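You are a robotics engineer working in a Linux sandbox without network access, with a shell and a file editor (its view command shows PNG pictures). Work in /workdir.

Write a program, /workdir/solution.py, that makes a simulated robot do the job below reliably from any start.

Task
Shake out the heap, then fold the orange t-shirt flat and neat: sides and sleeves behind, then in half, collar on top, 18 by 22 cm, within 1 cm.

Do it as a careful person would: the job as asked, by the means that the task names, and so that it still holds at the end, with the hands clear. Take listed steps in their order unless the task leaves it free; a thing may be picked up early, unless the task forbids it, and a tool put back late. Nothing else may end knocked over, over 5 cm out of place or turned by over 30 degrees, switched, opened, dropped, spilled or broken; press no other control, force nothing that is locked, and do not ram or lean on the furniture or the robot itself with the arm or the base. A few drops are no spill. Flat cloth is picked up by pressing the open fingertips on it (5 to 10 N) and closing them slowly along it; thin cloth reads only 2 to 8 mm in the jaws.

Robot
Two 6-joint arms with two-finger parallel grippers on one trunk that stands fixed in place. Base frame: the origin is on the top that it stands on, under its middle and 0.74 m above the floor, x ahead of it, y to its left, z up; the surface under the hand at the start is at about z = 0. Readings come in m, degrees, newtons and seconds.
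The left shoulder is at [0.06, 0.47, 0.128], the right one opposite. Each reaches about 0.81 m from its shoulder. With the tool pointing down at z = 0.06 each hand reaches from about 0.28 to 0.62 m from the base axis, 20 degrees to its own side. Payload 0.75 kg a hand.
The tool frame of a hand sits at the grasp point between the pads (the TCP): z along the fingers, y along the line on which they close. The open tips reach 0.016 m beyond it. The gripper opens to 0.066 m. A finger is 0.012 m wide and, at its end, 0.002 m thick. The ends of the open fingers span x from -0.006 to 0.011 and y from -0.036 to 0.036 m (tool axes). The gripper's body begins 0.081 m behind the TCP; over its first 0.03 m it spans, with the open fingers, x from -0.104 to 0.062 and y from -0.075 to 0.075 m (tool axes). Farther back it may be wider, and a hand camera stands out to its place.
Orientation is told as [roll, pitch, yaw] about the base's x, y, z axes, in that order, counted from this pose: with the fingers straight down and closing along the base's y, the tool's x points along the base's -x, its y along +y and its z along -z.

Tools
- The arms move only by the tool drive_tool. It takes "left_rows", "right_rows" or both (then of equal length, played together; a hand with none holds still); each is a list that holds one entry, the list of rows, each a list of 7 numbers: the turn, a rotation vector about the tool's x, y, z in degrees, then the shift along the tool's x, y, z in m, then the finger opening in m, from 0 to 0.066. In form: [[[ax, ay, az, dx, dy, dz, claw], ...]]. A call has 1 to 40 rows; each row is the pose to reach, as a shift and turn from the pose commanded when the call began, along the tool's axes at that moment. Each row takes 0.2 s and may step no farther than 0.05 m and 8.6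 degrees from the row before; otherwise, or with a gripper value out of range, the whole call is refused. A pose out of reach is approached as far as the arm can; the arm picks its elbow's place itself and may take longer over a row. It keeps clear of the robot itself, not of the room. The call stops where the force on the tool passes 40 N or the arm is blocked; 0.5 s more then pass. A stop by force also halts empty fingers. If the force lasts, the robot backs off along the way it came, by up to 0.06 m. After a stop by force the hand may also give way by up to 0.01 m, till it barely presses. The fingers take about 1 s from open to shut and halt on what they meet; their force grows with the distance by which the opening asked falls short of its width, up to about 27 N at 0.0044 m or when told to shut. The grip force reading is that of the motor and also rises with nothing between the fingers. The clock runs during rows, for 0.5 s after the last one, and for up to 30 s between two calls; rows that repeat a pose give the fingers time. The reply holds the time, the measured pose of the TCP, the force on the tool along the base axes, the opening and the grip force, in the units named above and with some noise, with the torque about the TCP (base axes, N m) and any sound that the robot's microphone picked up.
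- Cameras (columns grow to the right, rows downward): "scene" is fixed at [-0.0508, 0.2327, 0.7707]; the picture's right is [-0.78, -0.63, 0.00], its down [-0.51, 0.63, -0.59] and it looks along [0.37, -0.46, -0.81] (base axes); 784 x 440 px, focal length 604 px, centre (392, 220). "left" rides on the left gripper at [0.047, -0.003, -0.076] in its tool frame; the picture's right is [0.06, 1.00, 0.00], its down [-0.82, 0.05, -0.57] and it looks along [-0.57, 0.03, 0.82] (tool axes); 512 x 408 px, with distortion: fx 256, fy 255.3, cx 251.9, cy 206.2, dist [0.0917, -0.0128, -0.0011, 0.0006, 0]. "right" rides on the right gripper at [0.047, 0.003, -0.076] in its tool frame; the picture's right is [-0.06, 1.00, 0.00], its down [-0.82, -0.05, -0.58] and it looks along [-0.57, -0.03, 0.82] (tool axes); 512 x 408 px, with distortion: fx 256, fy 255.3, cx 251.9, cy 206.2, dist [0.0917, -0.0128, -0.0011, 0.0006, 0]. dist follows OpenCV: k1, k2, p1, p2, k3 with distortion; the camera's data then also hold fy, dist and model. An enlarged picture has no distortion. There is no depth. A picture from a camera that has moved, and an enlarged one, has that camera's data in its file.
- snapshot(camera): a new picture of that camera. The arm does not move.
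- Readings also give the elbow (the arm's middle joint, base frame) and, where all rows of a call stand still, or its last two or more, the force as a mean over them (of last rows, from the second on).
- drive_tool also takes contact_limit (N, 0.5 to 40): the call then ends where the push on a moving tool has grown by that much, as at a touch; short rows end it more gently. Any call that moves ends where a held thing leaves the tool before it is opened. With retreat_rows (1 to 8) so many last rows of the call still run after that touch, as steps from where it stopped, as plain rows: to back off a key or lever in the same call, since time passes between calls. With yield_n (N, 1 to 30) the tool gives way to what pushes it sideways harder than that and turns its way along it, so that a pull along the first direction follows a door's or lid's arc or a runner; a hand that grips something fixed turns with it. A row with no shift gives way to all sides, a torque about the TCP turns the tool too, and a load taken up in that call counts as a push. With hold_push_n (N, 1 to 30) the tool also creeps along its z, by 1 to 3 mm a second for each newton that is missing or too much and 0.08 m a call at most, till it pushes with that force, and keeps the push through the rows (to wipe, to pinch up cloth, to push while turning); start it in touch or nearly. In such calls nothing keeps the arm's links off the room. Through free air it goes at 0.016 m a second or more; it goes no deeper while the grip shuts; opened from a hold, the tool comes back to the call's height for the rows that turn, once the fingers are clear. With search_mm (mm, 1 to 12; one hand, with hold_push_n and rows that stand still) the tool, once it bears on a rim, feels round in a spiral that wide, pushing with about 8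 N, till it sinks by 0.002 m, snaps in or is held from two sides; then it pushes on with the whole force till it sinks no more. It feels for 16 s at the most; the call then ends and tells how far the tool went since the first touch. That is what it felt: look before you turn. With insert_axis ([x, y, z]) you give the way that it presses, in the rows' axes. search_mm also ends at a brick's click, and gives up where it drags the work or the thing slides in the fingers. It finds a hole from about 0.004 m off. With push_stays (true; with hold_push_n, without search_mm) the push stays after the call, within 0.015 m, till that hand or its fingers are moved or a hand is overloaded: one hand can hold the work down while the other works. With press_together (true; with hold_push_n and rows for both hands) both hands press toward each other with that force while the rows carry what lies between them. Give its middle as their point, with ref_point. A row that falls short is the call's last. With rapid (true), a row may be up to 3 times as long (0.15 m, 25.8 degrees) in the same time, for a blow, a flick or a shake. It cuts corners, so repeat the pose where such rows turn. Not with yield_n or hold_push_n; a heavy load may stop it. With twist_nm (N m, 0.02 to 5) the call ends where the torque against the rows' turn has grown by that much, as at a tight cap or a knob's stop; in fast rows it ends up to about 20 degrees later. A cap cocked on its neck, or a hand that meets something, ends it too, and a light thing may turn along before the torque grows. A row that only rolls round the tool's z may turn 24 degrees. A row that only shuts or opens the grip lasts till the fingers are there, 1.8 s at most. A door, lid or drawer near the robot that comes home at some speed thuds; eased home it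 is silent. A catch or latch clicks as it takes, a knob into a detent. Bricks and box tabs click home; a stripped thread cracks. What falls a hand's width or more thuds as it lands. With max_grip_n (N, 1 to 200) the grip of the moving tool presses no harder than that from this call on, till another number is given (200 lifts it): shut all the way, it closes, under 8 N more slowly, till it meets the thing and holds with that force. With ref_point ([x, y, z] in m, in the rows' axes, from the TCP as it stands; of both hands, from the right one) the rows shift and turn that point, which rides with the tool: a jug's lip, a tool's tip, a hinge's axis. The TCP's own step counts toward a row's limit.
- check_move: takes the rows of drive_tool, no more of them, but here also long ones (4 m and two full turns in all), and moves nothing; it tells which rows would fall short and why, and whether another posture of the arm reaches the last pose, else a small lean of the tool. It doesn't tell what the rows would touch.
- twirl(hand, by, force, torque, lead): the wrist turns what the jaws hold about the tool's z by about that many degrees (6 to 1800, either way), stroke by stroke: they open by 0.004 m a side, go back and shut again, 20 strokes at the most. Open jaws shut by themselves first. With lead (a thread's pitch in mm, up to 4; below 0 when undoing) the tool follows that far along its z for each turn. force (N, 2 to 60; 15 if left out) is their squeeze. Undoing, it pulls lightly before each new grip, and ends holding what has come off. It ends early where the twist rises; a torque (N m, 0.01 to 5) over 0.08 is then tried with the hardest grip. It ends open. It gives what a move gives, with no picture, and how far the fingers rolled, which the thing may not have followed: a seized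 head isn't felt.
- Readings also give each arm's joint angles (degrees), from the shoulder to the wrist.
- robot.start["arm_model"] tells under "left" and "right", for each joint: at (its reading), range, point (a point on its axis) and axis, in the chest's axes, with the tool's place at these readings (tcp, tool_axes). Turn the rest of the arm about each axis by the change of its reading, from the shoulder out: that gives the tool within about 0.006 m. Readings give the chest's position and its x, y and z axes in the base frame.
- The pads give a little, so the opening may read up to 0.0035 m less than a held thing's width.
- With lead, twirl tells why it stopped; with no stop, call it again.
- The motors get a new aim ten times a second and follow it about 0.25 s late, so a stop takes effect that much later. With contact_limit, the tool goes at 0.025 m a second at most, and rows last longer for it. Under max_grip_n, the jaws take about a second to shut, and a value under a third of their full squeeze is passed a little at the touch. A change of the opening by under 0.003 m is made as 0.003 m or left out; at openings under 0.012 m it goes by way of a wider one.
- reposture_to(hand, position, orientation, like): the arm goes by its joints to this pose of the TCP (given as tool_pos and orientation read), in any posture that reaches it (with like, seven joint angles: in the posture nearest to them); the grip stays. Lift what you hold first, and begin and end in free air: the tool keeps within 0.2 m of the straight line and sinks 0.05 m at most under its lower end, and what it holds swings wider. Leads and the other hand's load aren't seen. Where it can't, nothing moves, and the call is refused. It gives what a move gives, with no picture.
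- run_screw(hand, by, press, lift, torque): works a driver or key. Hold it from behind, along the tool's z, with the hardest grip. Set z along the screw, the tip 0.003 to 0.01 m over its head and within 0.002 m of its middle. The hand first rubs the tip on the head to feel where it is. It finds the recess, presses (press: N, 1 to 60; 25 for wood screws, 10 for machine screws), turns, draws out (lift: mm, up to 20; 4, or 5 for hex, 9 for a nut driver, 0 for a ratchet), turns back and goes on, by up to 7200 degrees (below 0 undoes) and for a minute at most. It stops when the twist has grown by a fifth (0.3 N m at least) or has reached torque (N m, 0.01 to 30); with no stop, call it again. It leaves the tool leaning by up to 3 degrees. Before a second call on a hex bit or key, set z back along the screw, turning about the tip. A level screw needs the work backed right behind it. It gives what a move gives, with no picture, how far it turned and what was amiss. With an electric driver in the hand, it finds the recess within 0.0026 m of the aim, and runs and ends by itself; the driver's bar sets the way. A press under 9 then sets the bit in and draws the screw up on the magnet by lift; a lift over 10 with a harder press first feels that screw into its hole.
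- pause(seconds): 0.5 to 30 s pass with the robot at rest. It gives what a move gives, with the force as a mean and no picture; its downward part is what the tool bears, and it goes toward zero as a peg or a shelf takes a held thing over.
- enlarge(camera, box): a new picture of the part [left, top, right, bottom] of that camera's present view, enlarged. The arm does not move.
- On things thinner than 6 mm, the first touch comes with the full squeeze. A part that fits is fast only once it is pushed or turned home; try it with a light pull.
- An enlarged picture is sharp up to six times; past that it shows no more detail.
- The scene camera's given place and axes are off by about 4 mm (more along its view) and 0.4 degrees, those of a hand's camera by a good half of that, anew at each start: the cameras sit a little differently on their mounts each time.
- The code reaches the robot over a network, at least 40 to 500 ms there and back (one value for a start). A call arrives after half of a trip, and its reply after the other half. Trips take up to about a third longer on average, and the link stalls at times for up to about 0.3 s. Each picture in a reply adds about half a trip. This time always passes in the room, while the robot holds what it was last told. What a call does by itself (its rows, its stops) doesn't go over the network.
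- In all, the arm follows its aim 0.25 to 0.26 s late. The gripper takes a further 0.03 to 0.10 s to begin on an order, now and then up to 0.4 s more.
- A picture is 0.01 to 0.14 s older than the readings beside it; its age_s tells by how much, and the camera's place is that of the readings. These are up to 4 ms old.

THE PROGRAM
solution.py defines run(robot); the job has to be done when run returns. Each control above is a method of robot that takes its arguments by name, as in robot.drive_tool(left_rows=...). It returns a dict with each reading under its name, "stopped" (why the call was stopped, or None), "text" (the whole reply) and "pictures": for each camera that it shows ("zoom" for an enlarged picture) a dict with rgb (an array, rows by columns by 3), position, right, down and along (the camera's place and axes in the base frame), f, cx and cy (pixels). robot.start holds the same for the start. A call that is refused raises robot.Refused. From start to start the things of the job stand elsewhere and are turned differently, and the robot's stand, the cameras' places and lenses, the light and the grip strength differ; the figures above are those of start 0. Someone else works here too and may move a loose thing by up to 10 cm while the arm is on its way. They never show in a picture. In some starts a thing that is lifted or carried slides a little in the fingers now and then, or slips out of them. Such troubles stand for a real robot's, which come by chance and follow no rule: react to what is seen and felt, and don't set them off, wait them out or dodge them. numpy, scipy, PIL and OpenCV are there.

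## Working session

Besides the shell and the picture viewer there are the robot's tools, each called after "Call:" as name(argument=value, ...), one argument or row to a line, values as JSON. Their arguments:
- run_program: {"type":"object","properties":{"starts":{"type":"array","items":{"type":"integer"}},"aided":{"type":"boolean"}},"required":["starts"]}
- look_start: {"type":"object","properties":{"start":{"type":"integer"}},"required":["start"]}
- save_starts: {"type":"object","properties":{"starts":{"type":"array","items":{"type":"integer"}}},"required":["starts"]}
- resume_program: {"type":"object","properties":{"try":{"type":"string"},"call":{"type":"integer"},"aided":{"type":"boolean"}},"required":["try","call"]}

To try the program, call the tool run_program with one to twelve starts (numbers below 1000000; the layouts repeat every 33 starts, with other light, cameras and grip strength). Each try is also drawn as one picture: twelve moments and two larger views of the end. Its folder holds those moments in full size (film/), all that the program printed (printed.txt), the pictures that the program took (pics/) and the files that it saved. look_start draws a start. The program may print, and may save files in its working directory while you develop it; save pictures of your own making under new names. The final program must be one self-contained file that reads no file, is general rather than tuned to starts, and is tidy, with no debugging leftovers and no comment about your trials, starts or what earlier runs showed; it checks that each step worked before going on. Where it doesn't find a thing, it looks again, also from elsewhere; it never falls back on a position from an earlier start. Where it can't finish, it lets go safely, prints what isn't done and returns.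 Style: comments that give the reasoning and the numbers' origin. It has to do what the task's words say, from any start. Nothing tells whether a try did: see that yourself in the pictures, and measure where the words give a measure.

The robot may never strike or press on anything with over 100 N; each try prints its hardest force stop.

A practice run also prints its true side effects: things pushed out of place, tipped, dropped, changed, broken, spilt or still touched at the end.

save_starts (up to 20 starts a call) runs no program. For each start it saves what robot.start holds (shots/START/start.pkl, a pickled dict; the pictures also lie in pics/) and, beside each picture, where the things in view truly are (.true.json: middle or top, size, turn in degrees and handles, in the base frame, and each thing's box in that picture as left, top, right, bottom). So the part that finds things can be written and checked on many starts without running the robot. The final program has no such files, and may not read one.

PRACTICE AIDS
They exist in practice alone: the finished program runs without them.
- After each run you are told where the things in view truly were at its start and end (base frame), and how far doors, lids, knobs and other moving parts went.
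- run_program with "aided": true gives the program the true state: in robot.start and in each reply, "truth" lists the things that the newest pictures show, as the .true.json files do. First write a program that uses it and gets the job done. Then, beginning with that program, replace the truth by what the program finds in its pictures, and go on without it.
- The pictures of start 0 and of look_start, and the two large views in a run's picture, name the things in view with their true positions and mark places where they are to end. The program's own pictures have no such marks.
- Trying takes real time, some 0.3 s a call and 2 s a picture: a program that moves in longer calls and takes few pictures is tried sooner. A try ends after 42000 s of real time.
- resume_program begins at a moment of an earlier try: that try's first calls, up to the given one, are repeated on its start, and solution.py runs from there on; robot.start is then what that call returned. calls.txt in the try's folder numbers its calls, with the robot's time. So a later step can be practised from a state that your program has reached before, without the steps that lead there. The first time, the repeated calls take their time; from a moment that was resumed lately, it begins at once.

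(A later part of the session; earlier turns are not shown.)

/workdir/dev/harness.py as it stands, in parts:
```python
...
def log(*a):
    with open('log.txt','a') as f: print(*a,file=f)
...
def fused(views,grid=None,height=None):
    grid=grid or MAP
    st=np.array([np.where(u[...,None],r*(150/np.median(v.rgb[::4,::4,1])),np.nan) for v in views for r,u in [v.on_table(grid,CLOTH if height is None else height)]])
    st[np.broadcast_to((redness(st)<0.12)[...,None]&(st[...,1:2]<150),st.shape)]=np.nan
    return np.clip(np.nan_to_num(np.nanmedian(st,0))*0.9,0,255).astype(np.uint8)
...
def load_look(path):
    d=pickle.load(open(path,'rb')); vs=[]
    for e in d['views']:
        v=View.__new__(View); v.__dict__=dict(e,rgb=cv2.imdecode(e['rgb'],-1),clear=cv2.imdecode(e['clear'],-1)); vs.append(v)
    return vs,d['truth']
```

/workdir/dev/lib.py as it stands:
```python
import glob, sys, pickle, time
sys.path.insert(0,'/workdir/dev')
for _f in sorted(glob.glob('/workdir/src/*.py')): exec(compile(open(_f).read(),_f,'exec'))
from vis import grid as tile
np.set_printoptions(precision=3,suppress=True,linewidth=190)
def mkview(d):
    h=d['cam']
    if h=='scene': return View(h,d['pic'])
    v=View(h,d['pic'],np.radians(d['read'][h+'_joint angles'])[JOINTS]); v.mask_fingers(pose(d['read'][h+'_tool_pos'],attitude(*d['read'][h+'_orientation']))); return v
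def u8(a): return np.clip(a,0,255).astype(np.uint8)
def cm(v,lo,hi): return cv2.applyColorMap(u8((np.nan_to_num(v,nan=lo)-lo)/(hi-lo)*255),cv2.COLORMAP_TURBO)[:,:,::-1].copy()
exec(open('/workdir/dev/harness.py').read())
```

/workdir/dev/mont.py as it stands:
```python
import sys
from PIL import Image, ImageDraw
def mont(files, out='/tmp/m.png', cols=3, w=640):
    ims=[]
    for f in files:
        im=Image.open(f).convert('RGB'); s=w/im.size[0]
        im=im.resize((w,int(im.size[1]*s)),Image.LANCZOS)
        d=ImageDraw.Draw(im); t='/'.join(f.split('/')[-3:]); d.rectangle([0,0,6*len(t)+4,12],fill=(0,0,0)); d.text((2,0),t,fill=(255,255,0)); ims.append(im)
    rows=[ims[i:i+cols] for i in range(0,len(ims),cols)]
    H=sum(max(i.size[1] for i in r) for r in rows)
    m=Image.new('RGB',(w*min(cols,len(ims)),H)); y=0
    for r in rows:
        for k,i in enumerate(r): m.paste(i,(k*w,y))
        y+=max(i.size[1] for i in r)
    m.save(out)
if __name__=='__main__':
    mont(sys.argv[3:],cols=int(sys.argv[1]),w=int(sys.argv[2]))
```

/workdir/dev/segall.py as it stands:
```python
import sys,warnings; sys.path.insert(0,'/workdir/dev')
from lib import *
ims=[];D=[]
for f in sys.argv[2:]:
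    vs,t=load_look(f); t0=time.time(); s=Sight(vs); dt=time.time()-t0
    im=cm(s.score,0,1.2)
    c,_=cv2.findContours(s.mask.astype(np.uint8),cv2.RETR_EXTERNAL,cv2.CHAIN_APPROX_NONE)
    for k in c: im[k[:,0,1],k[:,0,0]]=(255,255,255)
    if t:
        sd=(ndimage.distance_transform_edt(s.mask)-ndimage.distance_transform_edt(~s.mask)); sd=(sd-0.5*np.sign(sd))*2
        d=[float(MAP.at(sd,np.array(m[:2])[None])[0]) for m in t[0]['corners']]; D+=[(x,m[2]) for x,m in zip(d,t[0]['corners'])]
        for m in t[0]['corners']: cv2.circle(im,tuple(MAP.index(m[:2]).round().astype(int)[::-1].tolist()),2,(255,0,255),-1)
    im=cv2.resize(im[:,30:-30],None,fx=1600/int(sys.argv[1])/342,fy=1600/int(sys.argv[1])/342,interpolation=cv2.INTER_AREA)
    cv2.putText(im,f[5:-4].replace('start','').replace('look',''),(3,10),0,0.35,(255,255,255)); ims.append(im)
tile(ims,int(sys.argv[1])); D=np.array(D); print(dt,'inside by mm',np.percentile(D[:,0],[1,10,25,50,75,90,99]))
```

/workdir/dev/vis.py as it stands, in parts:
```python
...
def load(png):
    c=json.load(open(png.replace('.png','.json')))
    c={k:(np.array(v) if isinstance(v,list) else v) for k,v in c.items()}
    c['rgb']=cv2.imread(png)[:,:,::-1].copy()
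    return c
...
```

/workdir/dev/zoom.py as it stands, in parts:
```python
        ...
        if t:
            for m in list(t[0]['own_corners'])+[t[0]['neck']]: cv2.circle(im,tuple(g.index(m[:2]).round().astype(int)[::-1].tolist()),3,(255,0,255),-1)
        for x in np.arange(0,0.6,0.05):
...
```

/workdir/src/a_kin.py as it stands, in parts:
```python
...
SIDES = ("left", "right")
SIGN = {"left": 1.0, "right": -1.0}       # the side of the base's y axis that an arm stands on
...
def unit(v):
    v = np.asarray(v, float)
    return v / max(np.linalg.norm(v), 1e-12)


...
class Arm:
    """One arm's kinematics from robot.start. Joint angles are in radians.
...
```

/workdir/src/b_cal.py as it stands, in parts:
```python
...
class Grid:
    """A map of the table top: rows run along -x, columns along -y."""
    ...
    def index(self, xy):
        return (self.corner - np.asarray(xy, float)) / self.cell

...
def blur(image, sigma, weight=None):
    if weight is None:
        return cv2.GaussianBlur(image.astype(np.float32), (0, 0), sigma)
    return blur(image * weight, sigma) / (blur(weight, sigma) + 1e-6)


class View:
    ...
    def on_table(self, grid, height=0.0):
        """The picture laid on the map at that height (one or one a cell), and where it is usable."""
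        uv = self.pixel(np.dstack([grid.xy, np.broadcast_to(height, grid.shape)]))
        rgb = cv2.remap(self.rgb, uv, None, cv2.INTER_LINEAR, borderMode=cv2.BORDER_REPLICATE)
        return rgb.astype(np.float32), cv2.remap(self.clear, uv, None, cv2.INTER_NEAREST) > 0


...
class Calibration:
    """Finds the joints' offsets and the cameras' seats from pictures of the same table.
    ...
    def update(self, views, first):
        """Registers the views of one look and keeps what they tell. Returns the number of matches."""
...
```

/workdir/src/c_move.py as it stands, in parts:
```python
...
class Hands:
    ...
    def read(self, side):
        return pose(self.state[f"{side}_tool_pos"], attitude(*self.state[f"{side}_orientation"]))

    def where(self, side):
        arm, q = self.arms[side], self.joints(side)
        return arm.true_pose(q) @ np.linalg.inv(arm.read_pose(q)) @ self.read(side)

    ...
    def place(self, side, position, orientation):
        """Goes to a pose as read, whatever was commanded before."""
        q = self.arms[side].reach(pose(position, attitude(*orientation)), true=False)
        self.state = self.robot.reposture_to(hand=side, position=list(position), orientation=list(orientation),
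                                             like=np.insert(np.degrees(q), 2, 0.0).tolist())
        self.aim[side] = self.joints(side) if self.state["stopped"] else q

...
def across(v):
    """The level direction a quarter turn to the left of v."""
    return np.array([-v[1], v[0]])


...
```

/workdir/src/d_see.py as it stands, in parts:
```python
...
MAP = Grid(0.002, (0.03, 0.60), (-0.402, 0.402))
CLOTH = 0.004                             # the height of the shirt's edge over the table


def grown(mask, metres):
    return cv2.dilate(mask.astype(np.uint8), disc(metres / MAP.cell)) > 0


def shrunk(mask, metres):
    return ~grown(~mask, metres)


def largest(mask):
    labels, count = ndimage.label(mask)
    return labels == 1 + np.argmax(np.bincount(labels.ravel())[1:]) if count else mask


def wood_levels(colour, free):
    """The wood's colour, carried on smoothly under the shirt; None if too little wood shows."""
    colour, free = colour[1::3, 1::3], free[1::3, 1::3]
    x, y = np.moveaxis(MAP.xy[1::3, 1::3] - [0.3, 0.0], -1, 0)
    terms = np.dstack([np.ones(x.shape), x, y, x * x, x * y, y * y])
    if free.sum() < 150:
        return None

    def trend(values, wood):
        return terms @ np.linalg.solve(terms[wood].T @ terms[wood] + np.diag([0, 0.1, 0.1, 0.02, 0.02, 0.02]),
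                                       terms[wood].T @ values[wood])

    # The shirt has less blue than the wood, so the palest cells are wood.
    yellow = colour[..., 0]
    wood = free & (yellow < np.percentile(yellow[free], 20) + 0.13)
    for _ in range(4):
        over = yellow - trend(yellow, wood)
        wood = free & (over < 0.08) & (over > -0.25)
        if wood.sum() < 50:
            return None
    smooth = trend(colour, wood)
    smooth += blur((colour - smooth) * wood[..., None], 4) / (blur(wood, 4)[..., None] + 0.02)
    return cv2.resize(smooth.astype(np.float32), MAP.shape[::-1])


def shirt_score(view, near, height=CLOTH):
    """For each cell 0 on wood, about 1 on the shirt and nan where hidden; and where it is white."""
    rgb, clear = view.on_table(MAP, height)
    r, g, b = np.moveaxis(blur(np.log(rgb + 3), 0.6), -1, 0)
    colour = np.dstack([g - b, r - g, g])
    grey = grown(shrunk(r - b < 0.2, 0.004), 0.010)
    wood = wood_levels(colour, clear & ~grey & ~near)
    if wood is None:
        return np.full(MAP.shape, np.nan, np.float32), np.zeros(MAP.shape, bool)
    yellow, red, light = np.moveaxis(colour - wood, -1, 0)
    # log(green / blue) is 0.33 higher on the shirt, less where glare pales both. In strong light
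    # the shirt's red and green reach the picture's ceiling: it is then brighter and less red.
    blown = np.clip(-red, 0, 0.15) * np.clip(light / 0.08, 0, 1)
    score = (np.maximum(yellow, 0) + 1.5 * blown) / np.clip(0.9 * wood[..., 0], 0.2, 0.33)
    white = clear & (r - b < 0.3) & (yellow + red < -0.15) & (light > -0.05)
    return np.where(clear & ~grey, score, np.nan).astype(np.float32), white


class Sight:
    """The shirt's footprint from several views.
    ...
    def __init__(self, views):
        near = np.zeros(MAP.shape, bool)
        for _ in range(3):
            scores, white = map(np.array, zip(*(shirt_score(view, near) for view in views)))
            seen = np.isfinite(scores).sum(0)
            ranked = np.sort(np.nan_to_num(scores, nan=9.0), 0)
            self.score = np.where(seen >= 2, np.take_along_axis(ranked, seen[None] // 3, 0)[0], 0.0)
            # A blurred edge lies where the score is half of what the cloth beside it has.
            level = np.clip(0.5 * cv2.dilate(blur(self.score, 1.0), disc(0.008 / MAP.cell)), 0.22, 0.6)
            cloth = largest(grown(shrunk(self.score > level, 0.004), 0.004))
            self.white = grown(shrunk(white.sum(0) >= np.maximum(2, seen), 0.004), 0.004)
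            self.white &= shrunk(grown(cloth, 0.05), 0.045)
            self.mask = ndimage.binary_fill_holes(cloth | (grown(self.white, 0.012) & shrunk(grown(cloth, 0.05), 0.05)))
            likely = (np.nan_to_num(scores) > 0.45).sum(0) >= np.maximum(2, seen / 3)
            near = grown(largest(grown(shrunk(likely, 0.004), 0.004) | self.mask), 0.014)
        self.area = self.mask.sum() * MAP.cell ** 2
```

View /tmp/m.png

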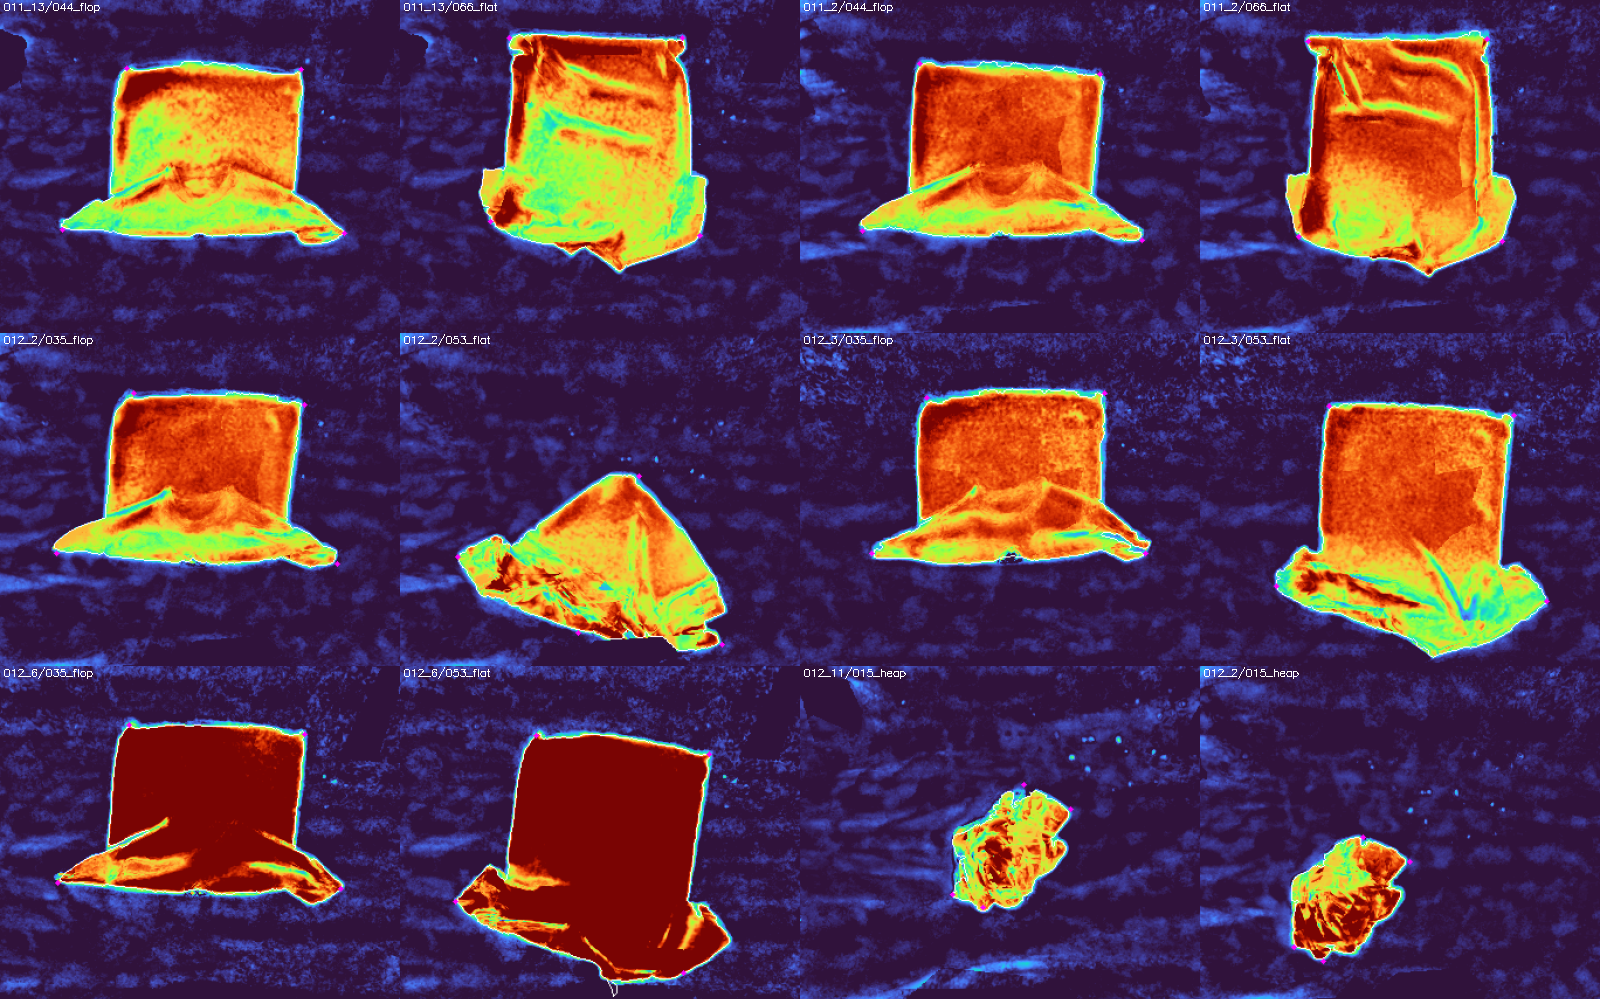

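```bash
cd /workdir; python3 dev/mont.py 4 400 runs/012_start11/pics/03[2-9]*.png; grep -v truth runs/012_start11/log.txt | cut -c1-200 | sed -n 10,60p
```

```text
    r tips [ 201.629 -298.934  335.313] off [ 2.2  2.6 -3.6] F [3.8, 4.1, 5.6] w 0.066 0.0 lag [ 0.3 -0.8 -0.1 -0.2  0.  -0.5]
#7 drive_tool rows=11 {} t=7.6 real=6/17 stopped=None
    l tips [198.238 135.859 359.704] off [ 1.4  1.3 -5.6] F [-2.5, 3.4, -4.0] w 0.066 0.0 lag [ 0.1 -0.4 -0.4  0.1 -0.5  0.1]
    r tips [ 198.26  -136.512  358.081] off [ 1.4 -1.9 -7.2] F [-3.8, -8.0, -6.8] w 0.066 0.0 lag [ 0.1 -0.3 -0.8  0.3 -0.5  0.3]
#10 drive_tool rows=5 {} t=9.4 real=3/23 stopped=None
    l tips [325.52  125.882 288.457] off [-1.8  0.  -6.3] F [-7.2, 6.8, -6.6] w 0.066 0.2 lag [-0.2 -0.2 -0.9  0.1  0.  -0.5]
    r tips [ 325.658 -127.214  287.261] off [-1.7 -1.3 -7.5] F [-8.5, -7.8, -6.8] w 0.066 0.1 lag [-0.1 -0.1 -1.3  0.   0.  -0.1]
#13 drive_tool rows=16 {} t=13.5 real=7/32 stopped=None
    l tips [417.943 169.642 245.704] off [-2.  -0.4 -8.2] F [-10.7, 8.4, -6.9] w 0.066 0.1 lag [-0.2 -0.3 -1.1  0.1  0.2 -0.5]
    r tips [ 417.894 -169.003  246.304] off [-2.   1.1 -7.6] F [-8.4, -7.2, -4.7] w 0.066 0.0 lag [-0.2 -0.5 -0.7 -0.1 -0.2 -0.4]
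   look015_heap area 0.0278 matches 2297 offsets [ 0.6 -0.1 -0.1 -0.8  0.6 -1.4] [ 1.3  0.5  0.4 -3.8  1.9  1.7]
#16 drive_tool rows=10 {} t=23.0 real=19/60 stopped=None
    l tips [211.485  61.52  116.728] off [  0.3   2.6 -13.1] F [4.3, -8.9, 0.2] w 0.0451 0.0 lag [ 0.3 -1.6 -0.2 -0.3 -0.3  0.6]
    r tips [354.954 -99.393 114.009] off [  2.1  -3.4 -16. ] F [8.5, 8.8, 1.3] w 0.0451 0.0 lag [ 0.2 -1.9  0.1  0.6 -0.3 -0.4]
#17 drive_tool rows=6 {} t=24.8 real=10/71 stopped=None
    l tips [211.473  60.281   3.912] off [0.3 1.4 2.8] F [-1.5, 5.3, 19.2] w 0.0449 0.0 lag [ 0.2  0.4  0.2 -0.4 -0.8  1. ]
    r tips [352.162 -99.975  -1.321] off [-0.7 -4.  -2.4] F [1.5, 0.4, 7.0] w 0.0447 0.1 lag [ 0.2 -0.2 -0.2  0.3 -0.5  0.1]
#18 drive_tool rows=1 {'max_grip_n': 25} t=26.8 real=43/114 stopped=None
    l tips [214.748  58.369   4.058] off [ 3.6 -0.5  3. ] F [-0.2, 3.6, 10.9] w 0.0024 31.1 lag [0.4 0.3 0.2 0.  0.  0.5]
    r tips [353.048 -98.905  -1.478] off [ 0.2 -2.9 -2.5] F [3.0, 1.6, 6.1] w 0.0039 31.1 lag [ 0.3 -0.2 -0.3 -0.1  0.1  0.4]
#19 drive_tool rows=13 {} t=30.1 real=78/191 stopped=None
    l tips [320.517 230.565 443.858] off [ 0.5  0.6 -6.1] F [-6.2, -0.1, -8.2] w 0.0022 30.8 lag [-0.2 -0.2 -0.5  0.5 -0.4 -0.1]
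    r tips [ 319.964 -228.607  439.668] off [ -0.    1.4 -10.3] F [-6.0, -0.3, -7.5] w 0.0039 30.5 lag [-0.5  0.1 -1.8  0.7  0.3  0.5]
#20 drive_tool rows=5 {'rapid': True} t=31.8 real=42/233 stopped=None
    l tips [339.586 226.686 430.354] off [-0.4 -3.3 -9.6] F [-6.4, 1.1, -6.3] w 0.0022 31.7 lag [-1.  -0.2 -1.1  1.   0.2 -0.6]
    r tips [ 335.367 -232.737  429.614] off [ -4.6  -2.8 -10.4] F [-6.5, 0.1, -8.1] w 0.0039 30.9 lag [-0.   1.1 -2.9  0.6 -0.1  0.3]
#21 drive_tool rows=20 {} t=36.4 real=135/368 stopped=None
    l tips [240.104 238.469  20.252] off [ 0.1  3.5 -4.7] F [6.0, -3.9, -2.8] w 0.0024 31.1 lag [ 0.5 -0.8 -0.1  0.  -0.1  0.6]
    r tips [ 239.058 -236.954   19.692] off [-0.9 -2.  -5.3] F [5.4, 3.8, -2.4] w 0.0039 30.4 lag [ 0.2 -0.9 -0.2 -0.2  0.2  0.6]
#22 drive_tool rows=4 {} t=38.4 real=25/393 stopped=None
    l tips [235.37  239.85  103.949] off [ -4.6   4.8 -11. ] F [1.1, 0.3, -4.4] w 0.0456 0.0 lag [-0.2 -0.5 -1.6  0.3  0.7 -0.5]
    r tips [ 235.97  -239.56   105.012] off [ -4.   -4.6 -10. ] F [1.3, -0.5, -4.0] w 0.0452 0.1 lag [-0.  -0.8 -1.1  0.2  0.2 -0.3]
#23 drive_tool rows=7 {} t=40.4 real=4/397 stopped=None
    l tips [200.342 300.749 331.345] off [ 2.1 -2.7 -8.4] F [0.7, 0.4, -4.1] w 0.066 0.1 lag [ 0.3 -1.  -1.  -0.2  0.5  0.2]
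    r tips [ 202.782 -309.368  329.674] off [ 1.1  1.2 -7.5] F [0.6, -1.2, -4.8] w 0.066 0.0 lag [ 0.3 -0.6 -1.1 -0.3  0.3  0.3]
#27 drive_tool rows=11 {} t=43.5 real=7/407 stopped=None
    l tips [196.292 138.11  357.863] off [ 1.7  1.9 -6.7] F [-3.3, 7.4, -6.9] w 0.066 0.1 lag [ 0.3 -0.2 -0.9  0.  -0.3  0.3]
    r tips [ 201.013 -143.725  348.215] off [ 2.  -1.9 -6.6] F [-3.6, -7.0, -7.4] w 0.066 0.1 lag [ 0.3 -0.5 -0.6  0.2 -0.5  0.1]
#30 drive_tool rows=5 {} t=45.2 real=4/412 stopped=None
    l tips [323.584 127.435 285.547] off [-0.6  1.  -9. ] F [-8.3, 6.2, -6.6] w 0.066 0.0 lag [ 0.  -0.3 -1.4  0.1  0.2  0. ]
    r tips [ 324.096 -133.471  277.739] off [-1.6 -0.1 -7.5] F [-7.8, -6.9, -6.4] w 0.066 0.1 lag [-0.1 -0.3 -1.  -0.1  0.1 -0.4]
#33 drive_tool rows=16 {} t=49.3 real=8/422 stopped=None
    l tips [414.195 168.885 247.195] off [-2.6 -0.9 -7.6] F [-10.6, 8.4, -6.2] w 0.066 0.0 lag [-0.2 -0.2 -1.  -0.2  0.1 -0.4]
    r tips [ 415.185 -176.286  240.402] off [-1.6  0.4 -8.4] F [-10.7, -8.2, -7.5] w 0.066 0.0 lag [-0.2 -0.3 -1.4  0.1  0.3 -0.3]
```

View /tmp/m.png

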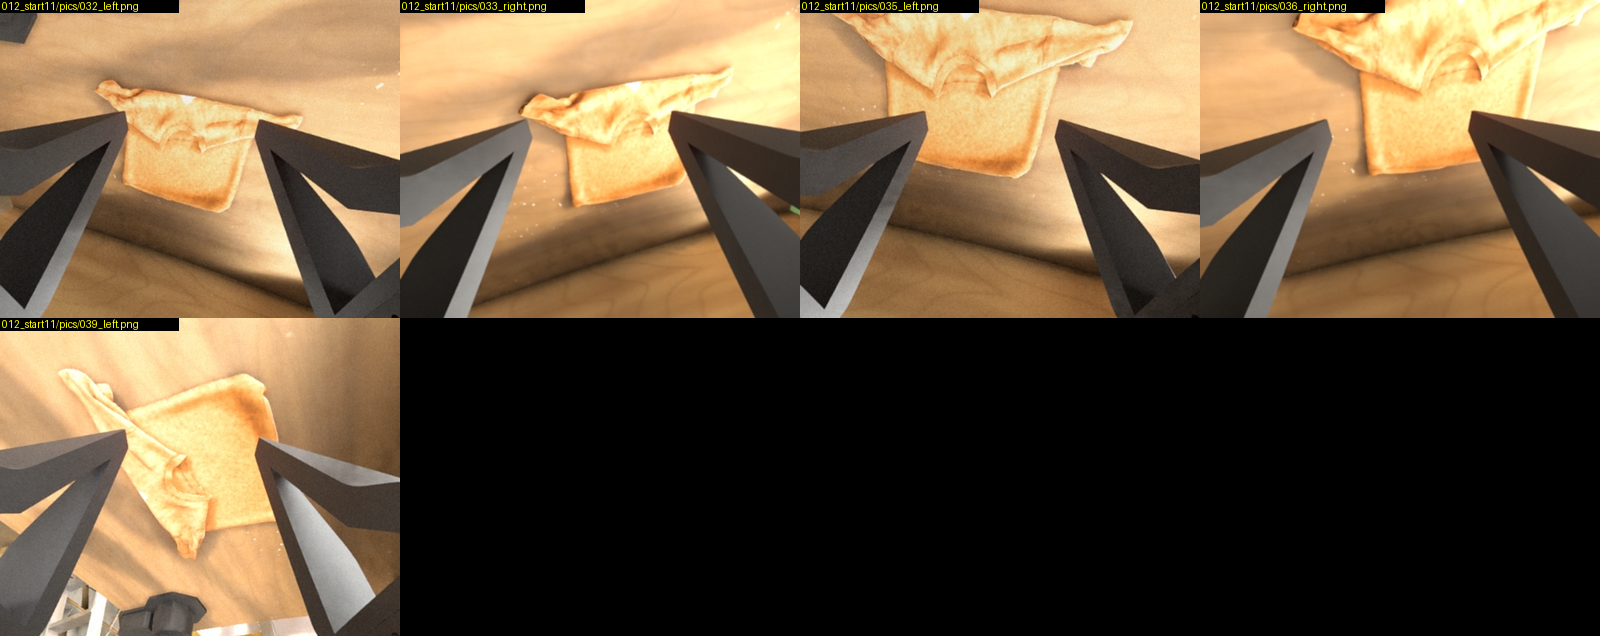

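```bash
cd /workdir; ls runs/012_start11/pics/*.png | tail -9; cat > /tmp/a.py <<'E'
import sys,warnings; sys.path.insert(0,'/workdir/dev')
from lib import *
import vis
R='runs/012_start11'; fs=sorted(glob.glob(R+'/pics/*.png'))[-9:]
vs=[]
for f,n in zip(fs,[23,23,23,27,27,30,30,33,33]):
    st=pickle.load(open(f'{R}/state/{n}.pkl','rb')); vs.append(mkview(dict(cam=f[:-4].split('_')[-1],pic=vis.load(f),read=st['state'])))
arms={s:Arm(st['start'],s) for s in SIDES}; c=Calibration(arms); c.mean,c.information=st['mean'],st['information']; print(c.update(vs,False))
pickle.dump(dict(views=[dict(v.__dict__,rgb=cv2.imencode('.png',v.rgb)[1],clear=cv2.imencode('.png',v.clear)[1]) for v in vs],truth=None),open(R+'/look035_flop.pkl','wb'))
s=Sight(vs); near=grown(s.mask,0.014)
tile([cm(s.score,0,1.2),u8(s.mask*255),fused(vs)]+[cm(shirt_score(v,near)[0],0,1.2) for v in vs],4)
E
python3 /tmp/a.py
```

```text
runs/012_start11/pics/028_left.png
runs/012_start11/pics/029_right.png
runs/012_start11/pics/030_scene.png
runs/012_start11/pics/032_left.png
runs/012_start11/pics/033_right.png
runs/012_start11/pics/035_left.png
runs/012_start11/pics/036_right.png
runs/012_start11/pics/039_left.png
runs/012_start11/pics/040_right.png
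2274
```

View /tmp/m.png

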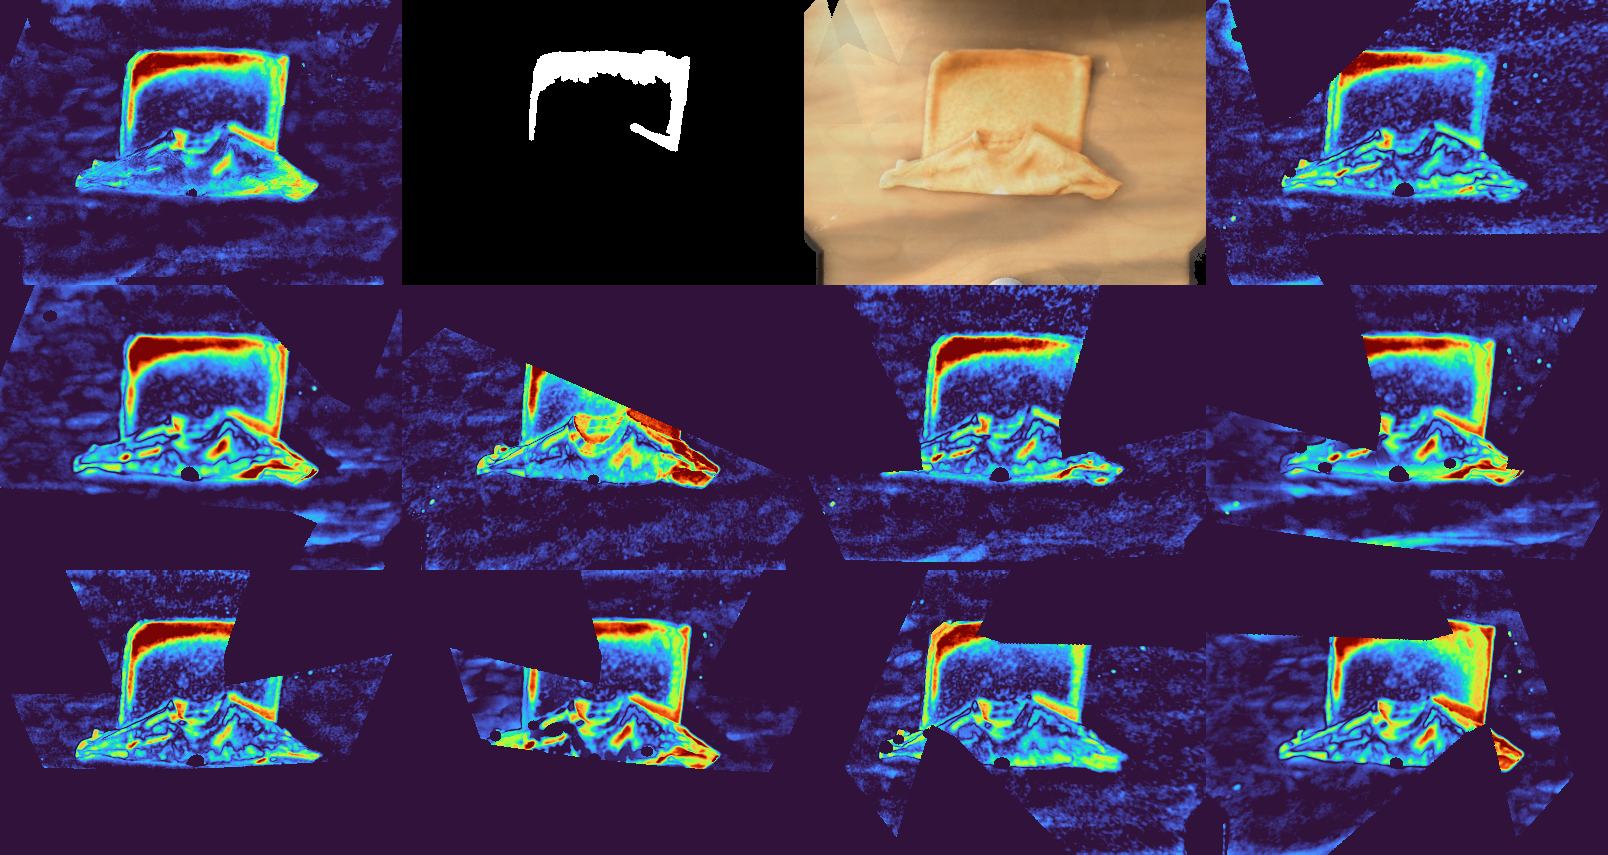

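```bash
cd /workdir; python3 - <<'E'
s=open('src/d_see.py').read()
s=s.replace("""            likely = (np.nan_to_num(scores) > 0.45).sum(0) >= np.maximum(2, seen / 3)
            near = grown(largest(grown(shrunk(likely, 0.004), 0.004) | self.mask), 0.014)
""","""            likely = grown(shrunk((np.nan_to_num(scores) > 0.3).sum(0) >= np.maximum(2, seen / 2), 0.002), 0.008)
            near = grown(hull(largest(likely | self.mask)), 0.008)
""")
s=s.replace("""def wood_levels(""","""def hull(mask):
    filled = np.zeros(mask.shape, np.uint8)
    if mask.any():
        cv2.fillConvexPoly(filled, cv2.convexHull(cv2.findNonZero(mask.astype(np.uint8))), 1)
    return filled > 0


def wood_levels(""")
s=s.replace("""            self.white &= shrunk(grown(cloth, 0.05), 0.045)
""","""            self.white &= shrunk(grown(cloth, 0.05), 0.045) & (np.linalg.norm(MAP.xy, axis=2) > POLE + 0.02)
""").replace("over the table\n\n\ndef grown","over the table\nPOLE = 0.045                              # the radius of the trunk's foot\n\n\ndef grown")
open('src/d_see.py','w').write(s)
E
cat > /tmp/a.py <<'E'
import sys,warnings; sys.path.insert(0,'/workdir/dev')
from lib import *
vs,t=load_look('runs/012_start11/look035_flop.pkl')
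s=Sight(vs); near=grown(hull(s.mask),0.014)
ims=[cm(s.score,0,1.2),u8(s.mask*255)]+[cm(shirt_score(v,near)[0],0,1.2) for v in vs[:2]]
for k in (0,4):
    rgb,clear=vs[k].on_table(MAP,CLOTH); r,g,b=np.moveaxis(blur(np.log(rgb+3),0.6),-1,0); col=np.dstack([g-b,r-g,g]); w=wood_levels(col,clear&~near&(r-b>0.2)); D=np.where(clear[...,None],col-w,np.nan)
    ims+=[u8(rgb)]+[cm(D[...,i],-0.4,0.4) for i in range(3)]; print(w[100,200],rgb[100,200],rgb[100,100])
tile(ims,4)
E
python3 /tmp/a.py
```

```text
[0.348 0.237 5.08 ] [255. 214. 142.] [74. 49. 29.]
[0.359 0.227 5.184] [255. 231. 148.] [66. 50. 39.]
```

View /tmp/m.png

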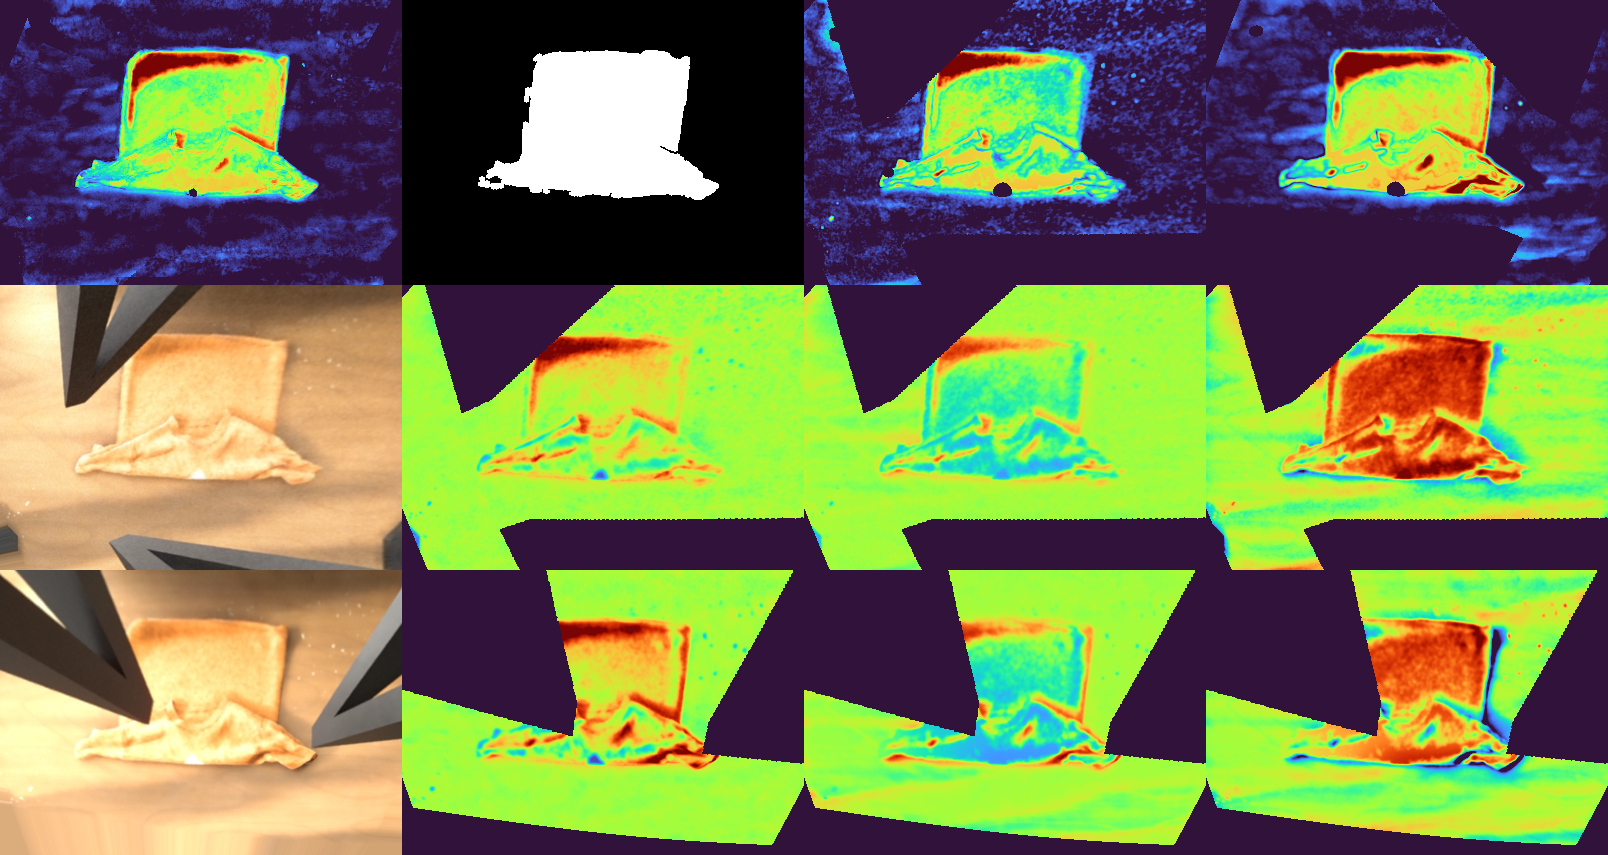

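```bash
cd /workdir; python3 - <<'E'
s=open('src/d_see.py').read()
s=s.replace("""    blown = np.clip(-red, 0, 0.15) * np.clip(light / 0.08, 0, 1)
    score = (np.maximum(yellow, 0) + 1.5 * blown) / np.clip(0.9 * wood[..., 0], 0.2, 0.33)
""","""    blown = 1.3 * np.clip(-red, 0, 0.15) * np.clip(light / 0.08, 0, 1)
    blown += near * np.clip(light - 0.05, 0, 0.18) * np.clip((0.10 - red) / 0.06, 0, 1)
    score = (np.maximum(yellow, 0) + blown) / np.clip(0.9 * wood[..., 0], 0.2, 0.33)
""").replace("for _ in range(3):\n            scores","for _ in range(4):\n            scores")
open('src/d_see.py','w').write(s)
E
python3 dev/segall.py 4 runs/011_start{13,2}/look*_fl*.pkl runs/012_start{2,3}/look*_flat.pkl runs/012_start6/look*side.pkl runs/012_start11/look*.pkl runs/012_start5/look*{end,101_side}.pkl runs/011_start1/look*flat.pkl
```

```text
0.9853732585906982 inside by mm [-13.444  -5.434  -3.386  -1.621   0.      1.      4.206]
```

View /tmp/m.png

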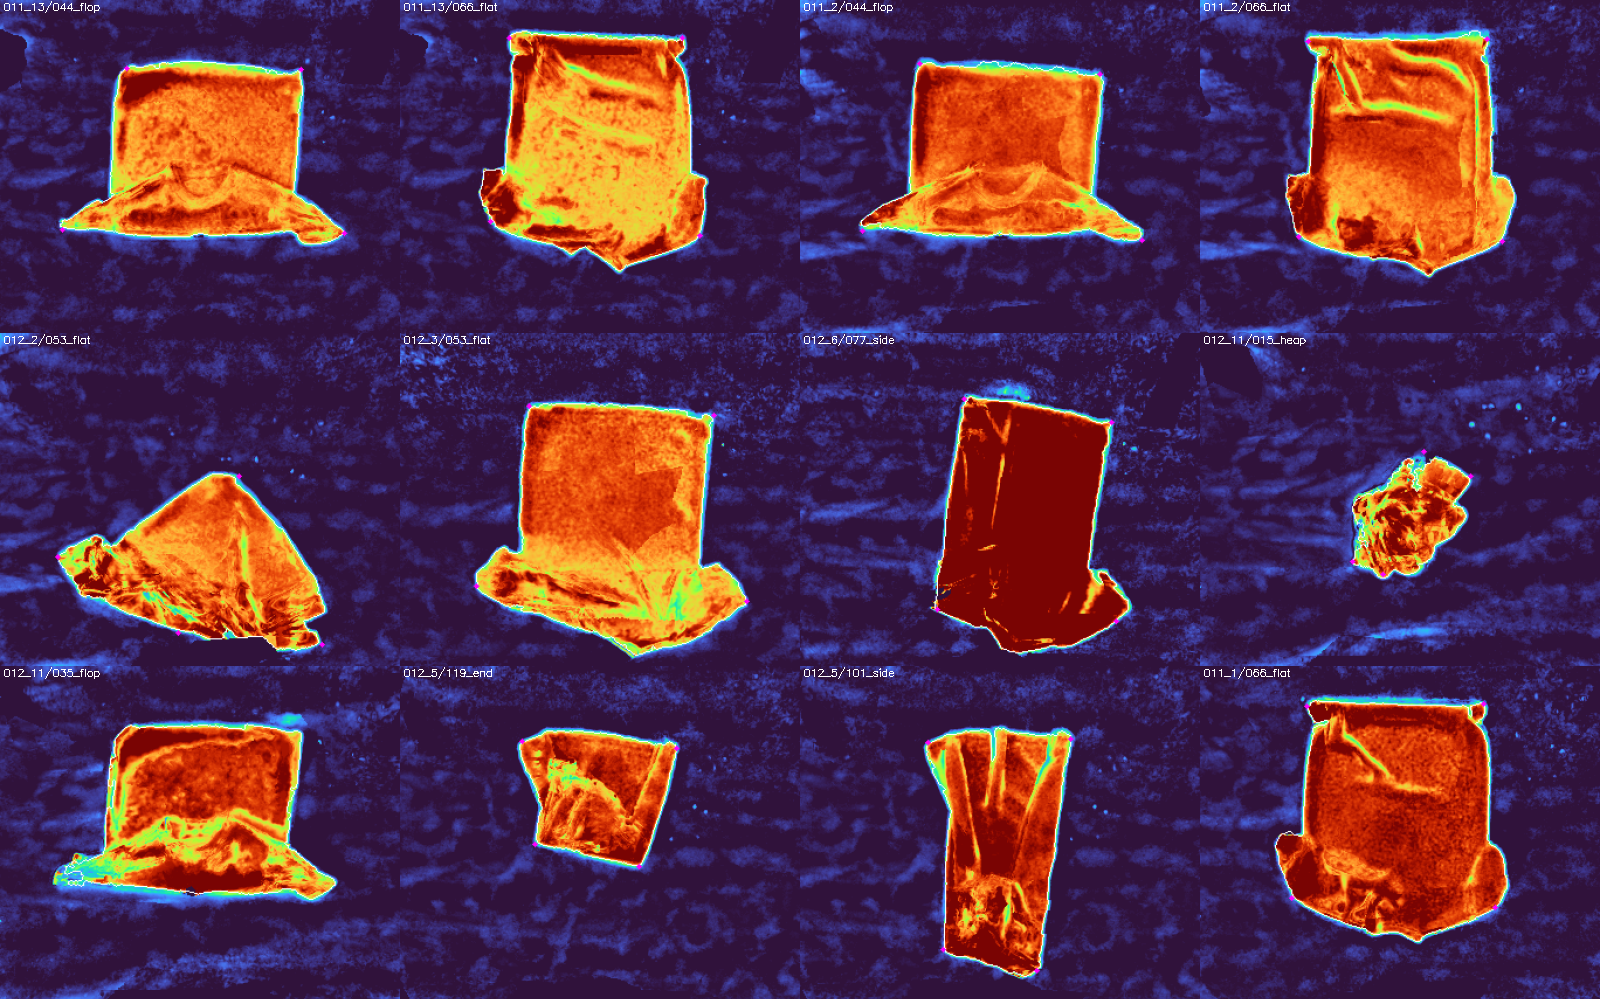

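```bash
cd /workdir; grep -h "stopped=[^N]" runs/012*/log.txt | cut -c1-220 | head; cat > src/f_shape.py <<'E'


# ---------------------------------------------------------------- the shirt's shape

def outline(mask):
    rim = max(cv2.findContours(mask.astype(np.uint8), cv2.RETR_EXTERNAL, cv2.CHAIN_APPROX_NONE)[0], key=len)
    return MAP.place(rim[:, 0, ::-1])


def line_fit(t, values):
    """Slope and intercept of a line through most of the points."""
    weight = np.ones(len(t))
    for _ in range(5):
        line = np.polyfit(t, values, 1, w=weight)
        weight = 1 / np.hypot(1, (values - np.polyval(line, t)) / 0.003)
    return line


class Layout:
    """Coordinates on a shirt whose hem lies away from the robot.

    u runs from the hem toward the collar, v from the middle line to the robot's left. The sides'
    edges over the first `plain` metres give the direction.
    """

    def __init__(self, sight, plain=0.17):
        self.sight, self.points = sight, MAP.xy[sight.mask]
        rim = outline(sight.mask)
        left, right = (rim[np.argmax(rim @ [1, 0.5 * SIGN[side]])] for side in SIDES)
        self.set_axes((left + right) / 2, across(unit(left - right)))
        us = np.arange(0.04, plain, 0.004)
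        for _ in range(3):
            lines = np.array([line_fit(us, SIGN[side] * self.edge(side, us)) for side in SIDES])
            self.half = np.polyval(lines[0] - lines[1], us.mean()) / 2
            slope, middle = lines.mean(0)
            hem = np.median(self.hem(middle + np.linspace(-0.8, 0.8, 15) * self.half))
            self.set_axes(self.xy(hem, middle), unit(self.u + slope * self.v))
        self.length = self.cells[:, 0].max()

    def set_axes(self, origin, u):
        self.origin, self.u, self.v = origin, u, -across(u)
        self.cells = self.uv(self.points)

    def uv(self, xy):
        return (xy - self.origin) @ np.array([self.u, self.v]).T

    def xy(self, u, v):
        return self.origin + np.multiply.outer(u, self.u) + np.multiply.outer(v, self.v)

    def extent(self, axis, sign, places):
        """How far the cloth goes along one axis, at these places on the other; 0 where there is none."""
        found = [sign * self.cells[np.abs(self.cells[:, 1 - axis] - place) < 0.002, axis] for place in np.ravel(places)]
        return np.reshape([f.max() + MAP.cell / 4 if len(f) else 0.0 for f in found], np.shape(places))

    def edge(self, side, u):
        return self.extent(1, SIGN[side], u)

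    def top(self, v):
        return self.extent(0, 1, v)

    def hem(self, v):
        return -self.extent(0, -1, v)
E
cat > /tmp/a.py <<'E'
import sys,warnings; sys.path.insert(0,'/workdir/dev')
from lib import *
ims=[]; g=Grid(0.00125,(0.17,0.38),(-0.25,0.25))
for f in sorted(glob.glob('runs/01[12]*/look*flop.pkl')):
    vs,t=load_look(f); s=Sight(vs); F=Layout(s); vv=np.linspace(-0.12,0.12,25); a,b=line_fit(vv,F.top(vv))
    n=unit([1,-a]); bulk=0.006
    mirror=lambda p: p-2*(((p-[b,0])@n)+bulk)[...,None]*n*1.0
    mirror=lambda p: p-2*(((p-[b,0])@n)-bulk)[...,None]*n
    if t:
        neck=F.uv(np.array(t[0]['neck'][:2])); print(f[5:16],'half %.3f fold %.3f slope %.2f rot %.1f'%(F.half,b,a,np.degrees(np.arctan2(-F.u[1],-F.u[0]))),'neck material',mirror(neck),'hem',F.uv(np.array(t[0]['own_corners'])[:2,:2]).ravel())
    im=fused(vs,g,0.012); L=im[...,1].astype(np.float32); im=u8(im*0.9+(1.5*(L-blur(L,0.012/g.cell)))[...,None])
    for k in(1,-1):
        for v in np.arange(0.06,0.17,0.015):
            p=F.xy(*mirror(np.array([0.42-0.47*(v-0.06),k*v]))); cv2.circle(im,tuple(g.index(p).round().astype(int)[::-1].tolist()),1,(0,0,255),-1)
    ims.append(im)
tile(ims,4)
E
python3 /tmp/a.py
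```

```text
011_start0/ half 0.159 fold 0.290 slope 0.10 rot -4.9 neck material [ 0.416 -0.021] hem [ 0.009  0.16  -0.003 -0.152]
011_start1/ half 0.159 fold 0.291 slope 0.09 rot -5.1 neck material [ 0.426 -0.026] hem [ 0.019  0.137 -0.005 -0.153]
011_start13 half 0.158 fold 0.294 slope 0.09 rot -3.9 neck material [ 0.417 -0.024] hem [ 0.024  0.134 -0.001 -0.155]
011_start14 half 0.158 fold 0.288 slope 0.09 rot -5.7 neck material [ 0.403 -0.022] hem [ 0.025  0.143  0.002 -0.156]
011_start2/ half 0.159 fold 0.291 slope 0.08 rot -4.0 neck material [ 0.414 -0.032] hem [ 0.008  0.152  0.013 -0.159]
011_start20 half 0.158 fold 0.291 slope 0.08 rot -4.7 neck material [ 0.418 -0.02 ] hem [ 0.01   0.155  0.001 -0.158]
011_start23 half 0.160 fold 0.290 slope 0.11 rot -4.0 neck material [ 0.412 -0.026] hem [ 0.016  0.164 -0.003 -0.145]
011_start3/ half 0.158 fold 0.288 slope 0.09 rot -5.9 neck material [ 0.418 -0.021] hem [ 0.002  0.149 -0.005 -0.151]
012_start0/ half 0.158 fold 0.288 slope 0.05 rot -4.8 neck material [ 0.426 -0.012] hem [ 0.012  0.161 -0.004 -0.153]
012_start1/ half 0.158 fold 0.284 slope 0.10 rot -7.2 neck material [ 0.415 -0.021] hem [ 0.033  0.13  -0.006 -0.157]
012_start2/ half 0.157 fold 0.287 slope 0.08 rot -7.1 neck material [ 0.41  -0.028] hem [ 0.031  0.121 -0.004 -0.162]
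012_start3/ half 0.157 fold 0.289 slope 0.10 rot -2.1 neck material [ 0.425 -0.027] hem [ 0.02   0.14  -0.003 -0.158]
012_start4/ half 0.158 fold 0.295 slope 0.09 rot -8.3 neck material [ 0.424 -0.023] hem [ 0.03   0.129 -0.004 -0.161]
012_start5/ half 0.158 fold 0.289 slope 0.07 rot -3.7 neck material [ 0.42  -0.016] hem [ 0.012  0.137 -0.005 -0.155]
012_start6/ half 0.159 fold 0.287 slope 0.08 rot -6.1 neck material [ 0.418 -0.019] hem [ 0.02   0.133 -0.002 -0.159]
012_start7/ half 0.157 fold 0.286 slope 0.13 rot -2.8 neck material [ 0.413 -0.031] hem [ 0.017  0.133 -0.    -0.154]
012_start8/ half 0.158 fold 0.286 slope 0.08 rot -4.6 neck material [ 0.406 -0.027] hem [ 0.026  0.147  0.006 -0.165]
012_start9/ half 0.159 fold 0.287 slope 0.05 rot -3.4 neck material [ 0.407 -0.014] hem [ 0.039  0.121  0.    -0.16 ]
```

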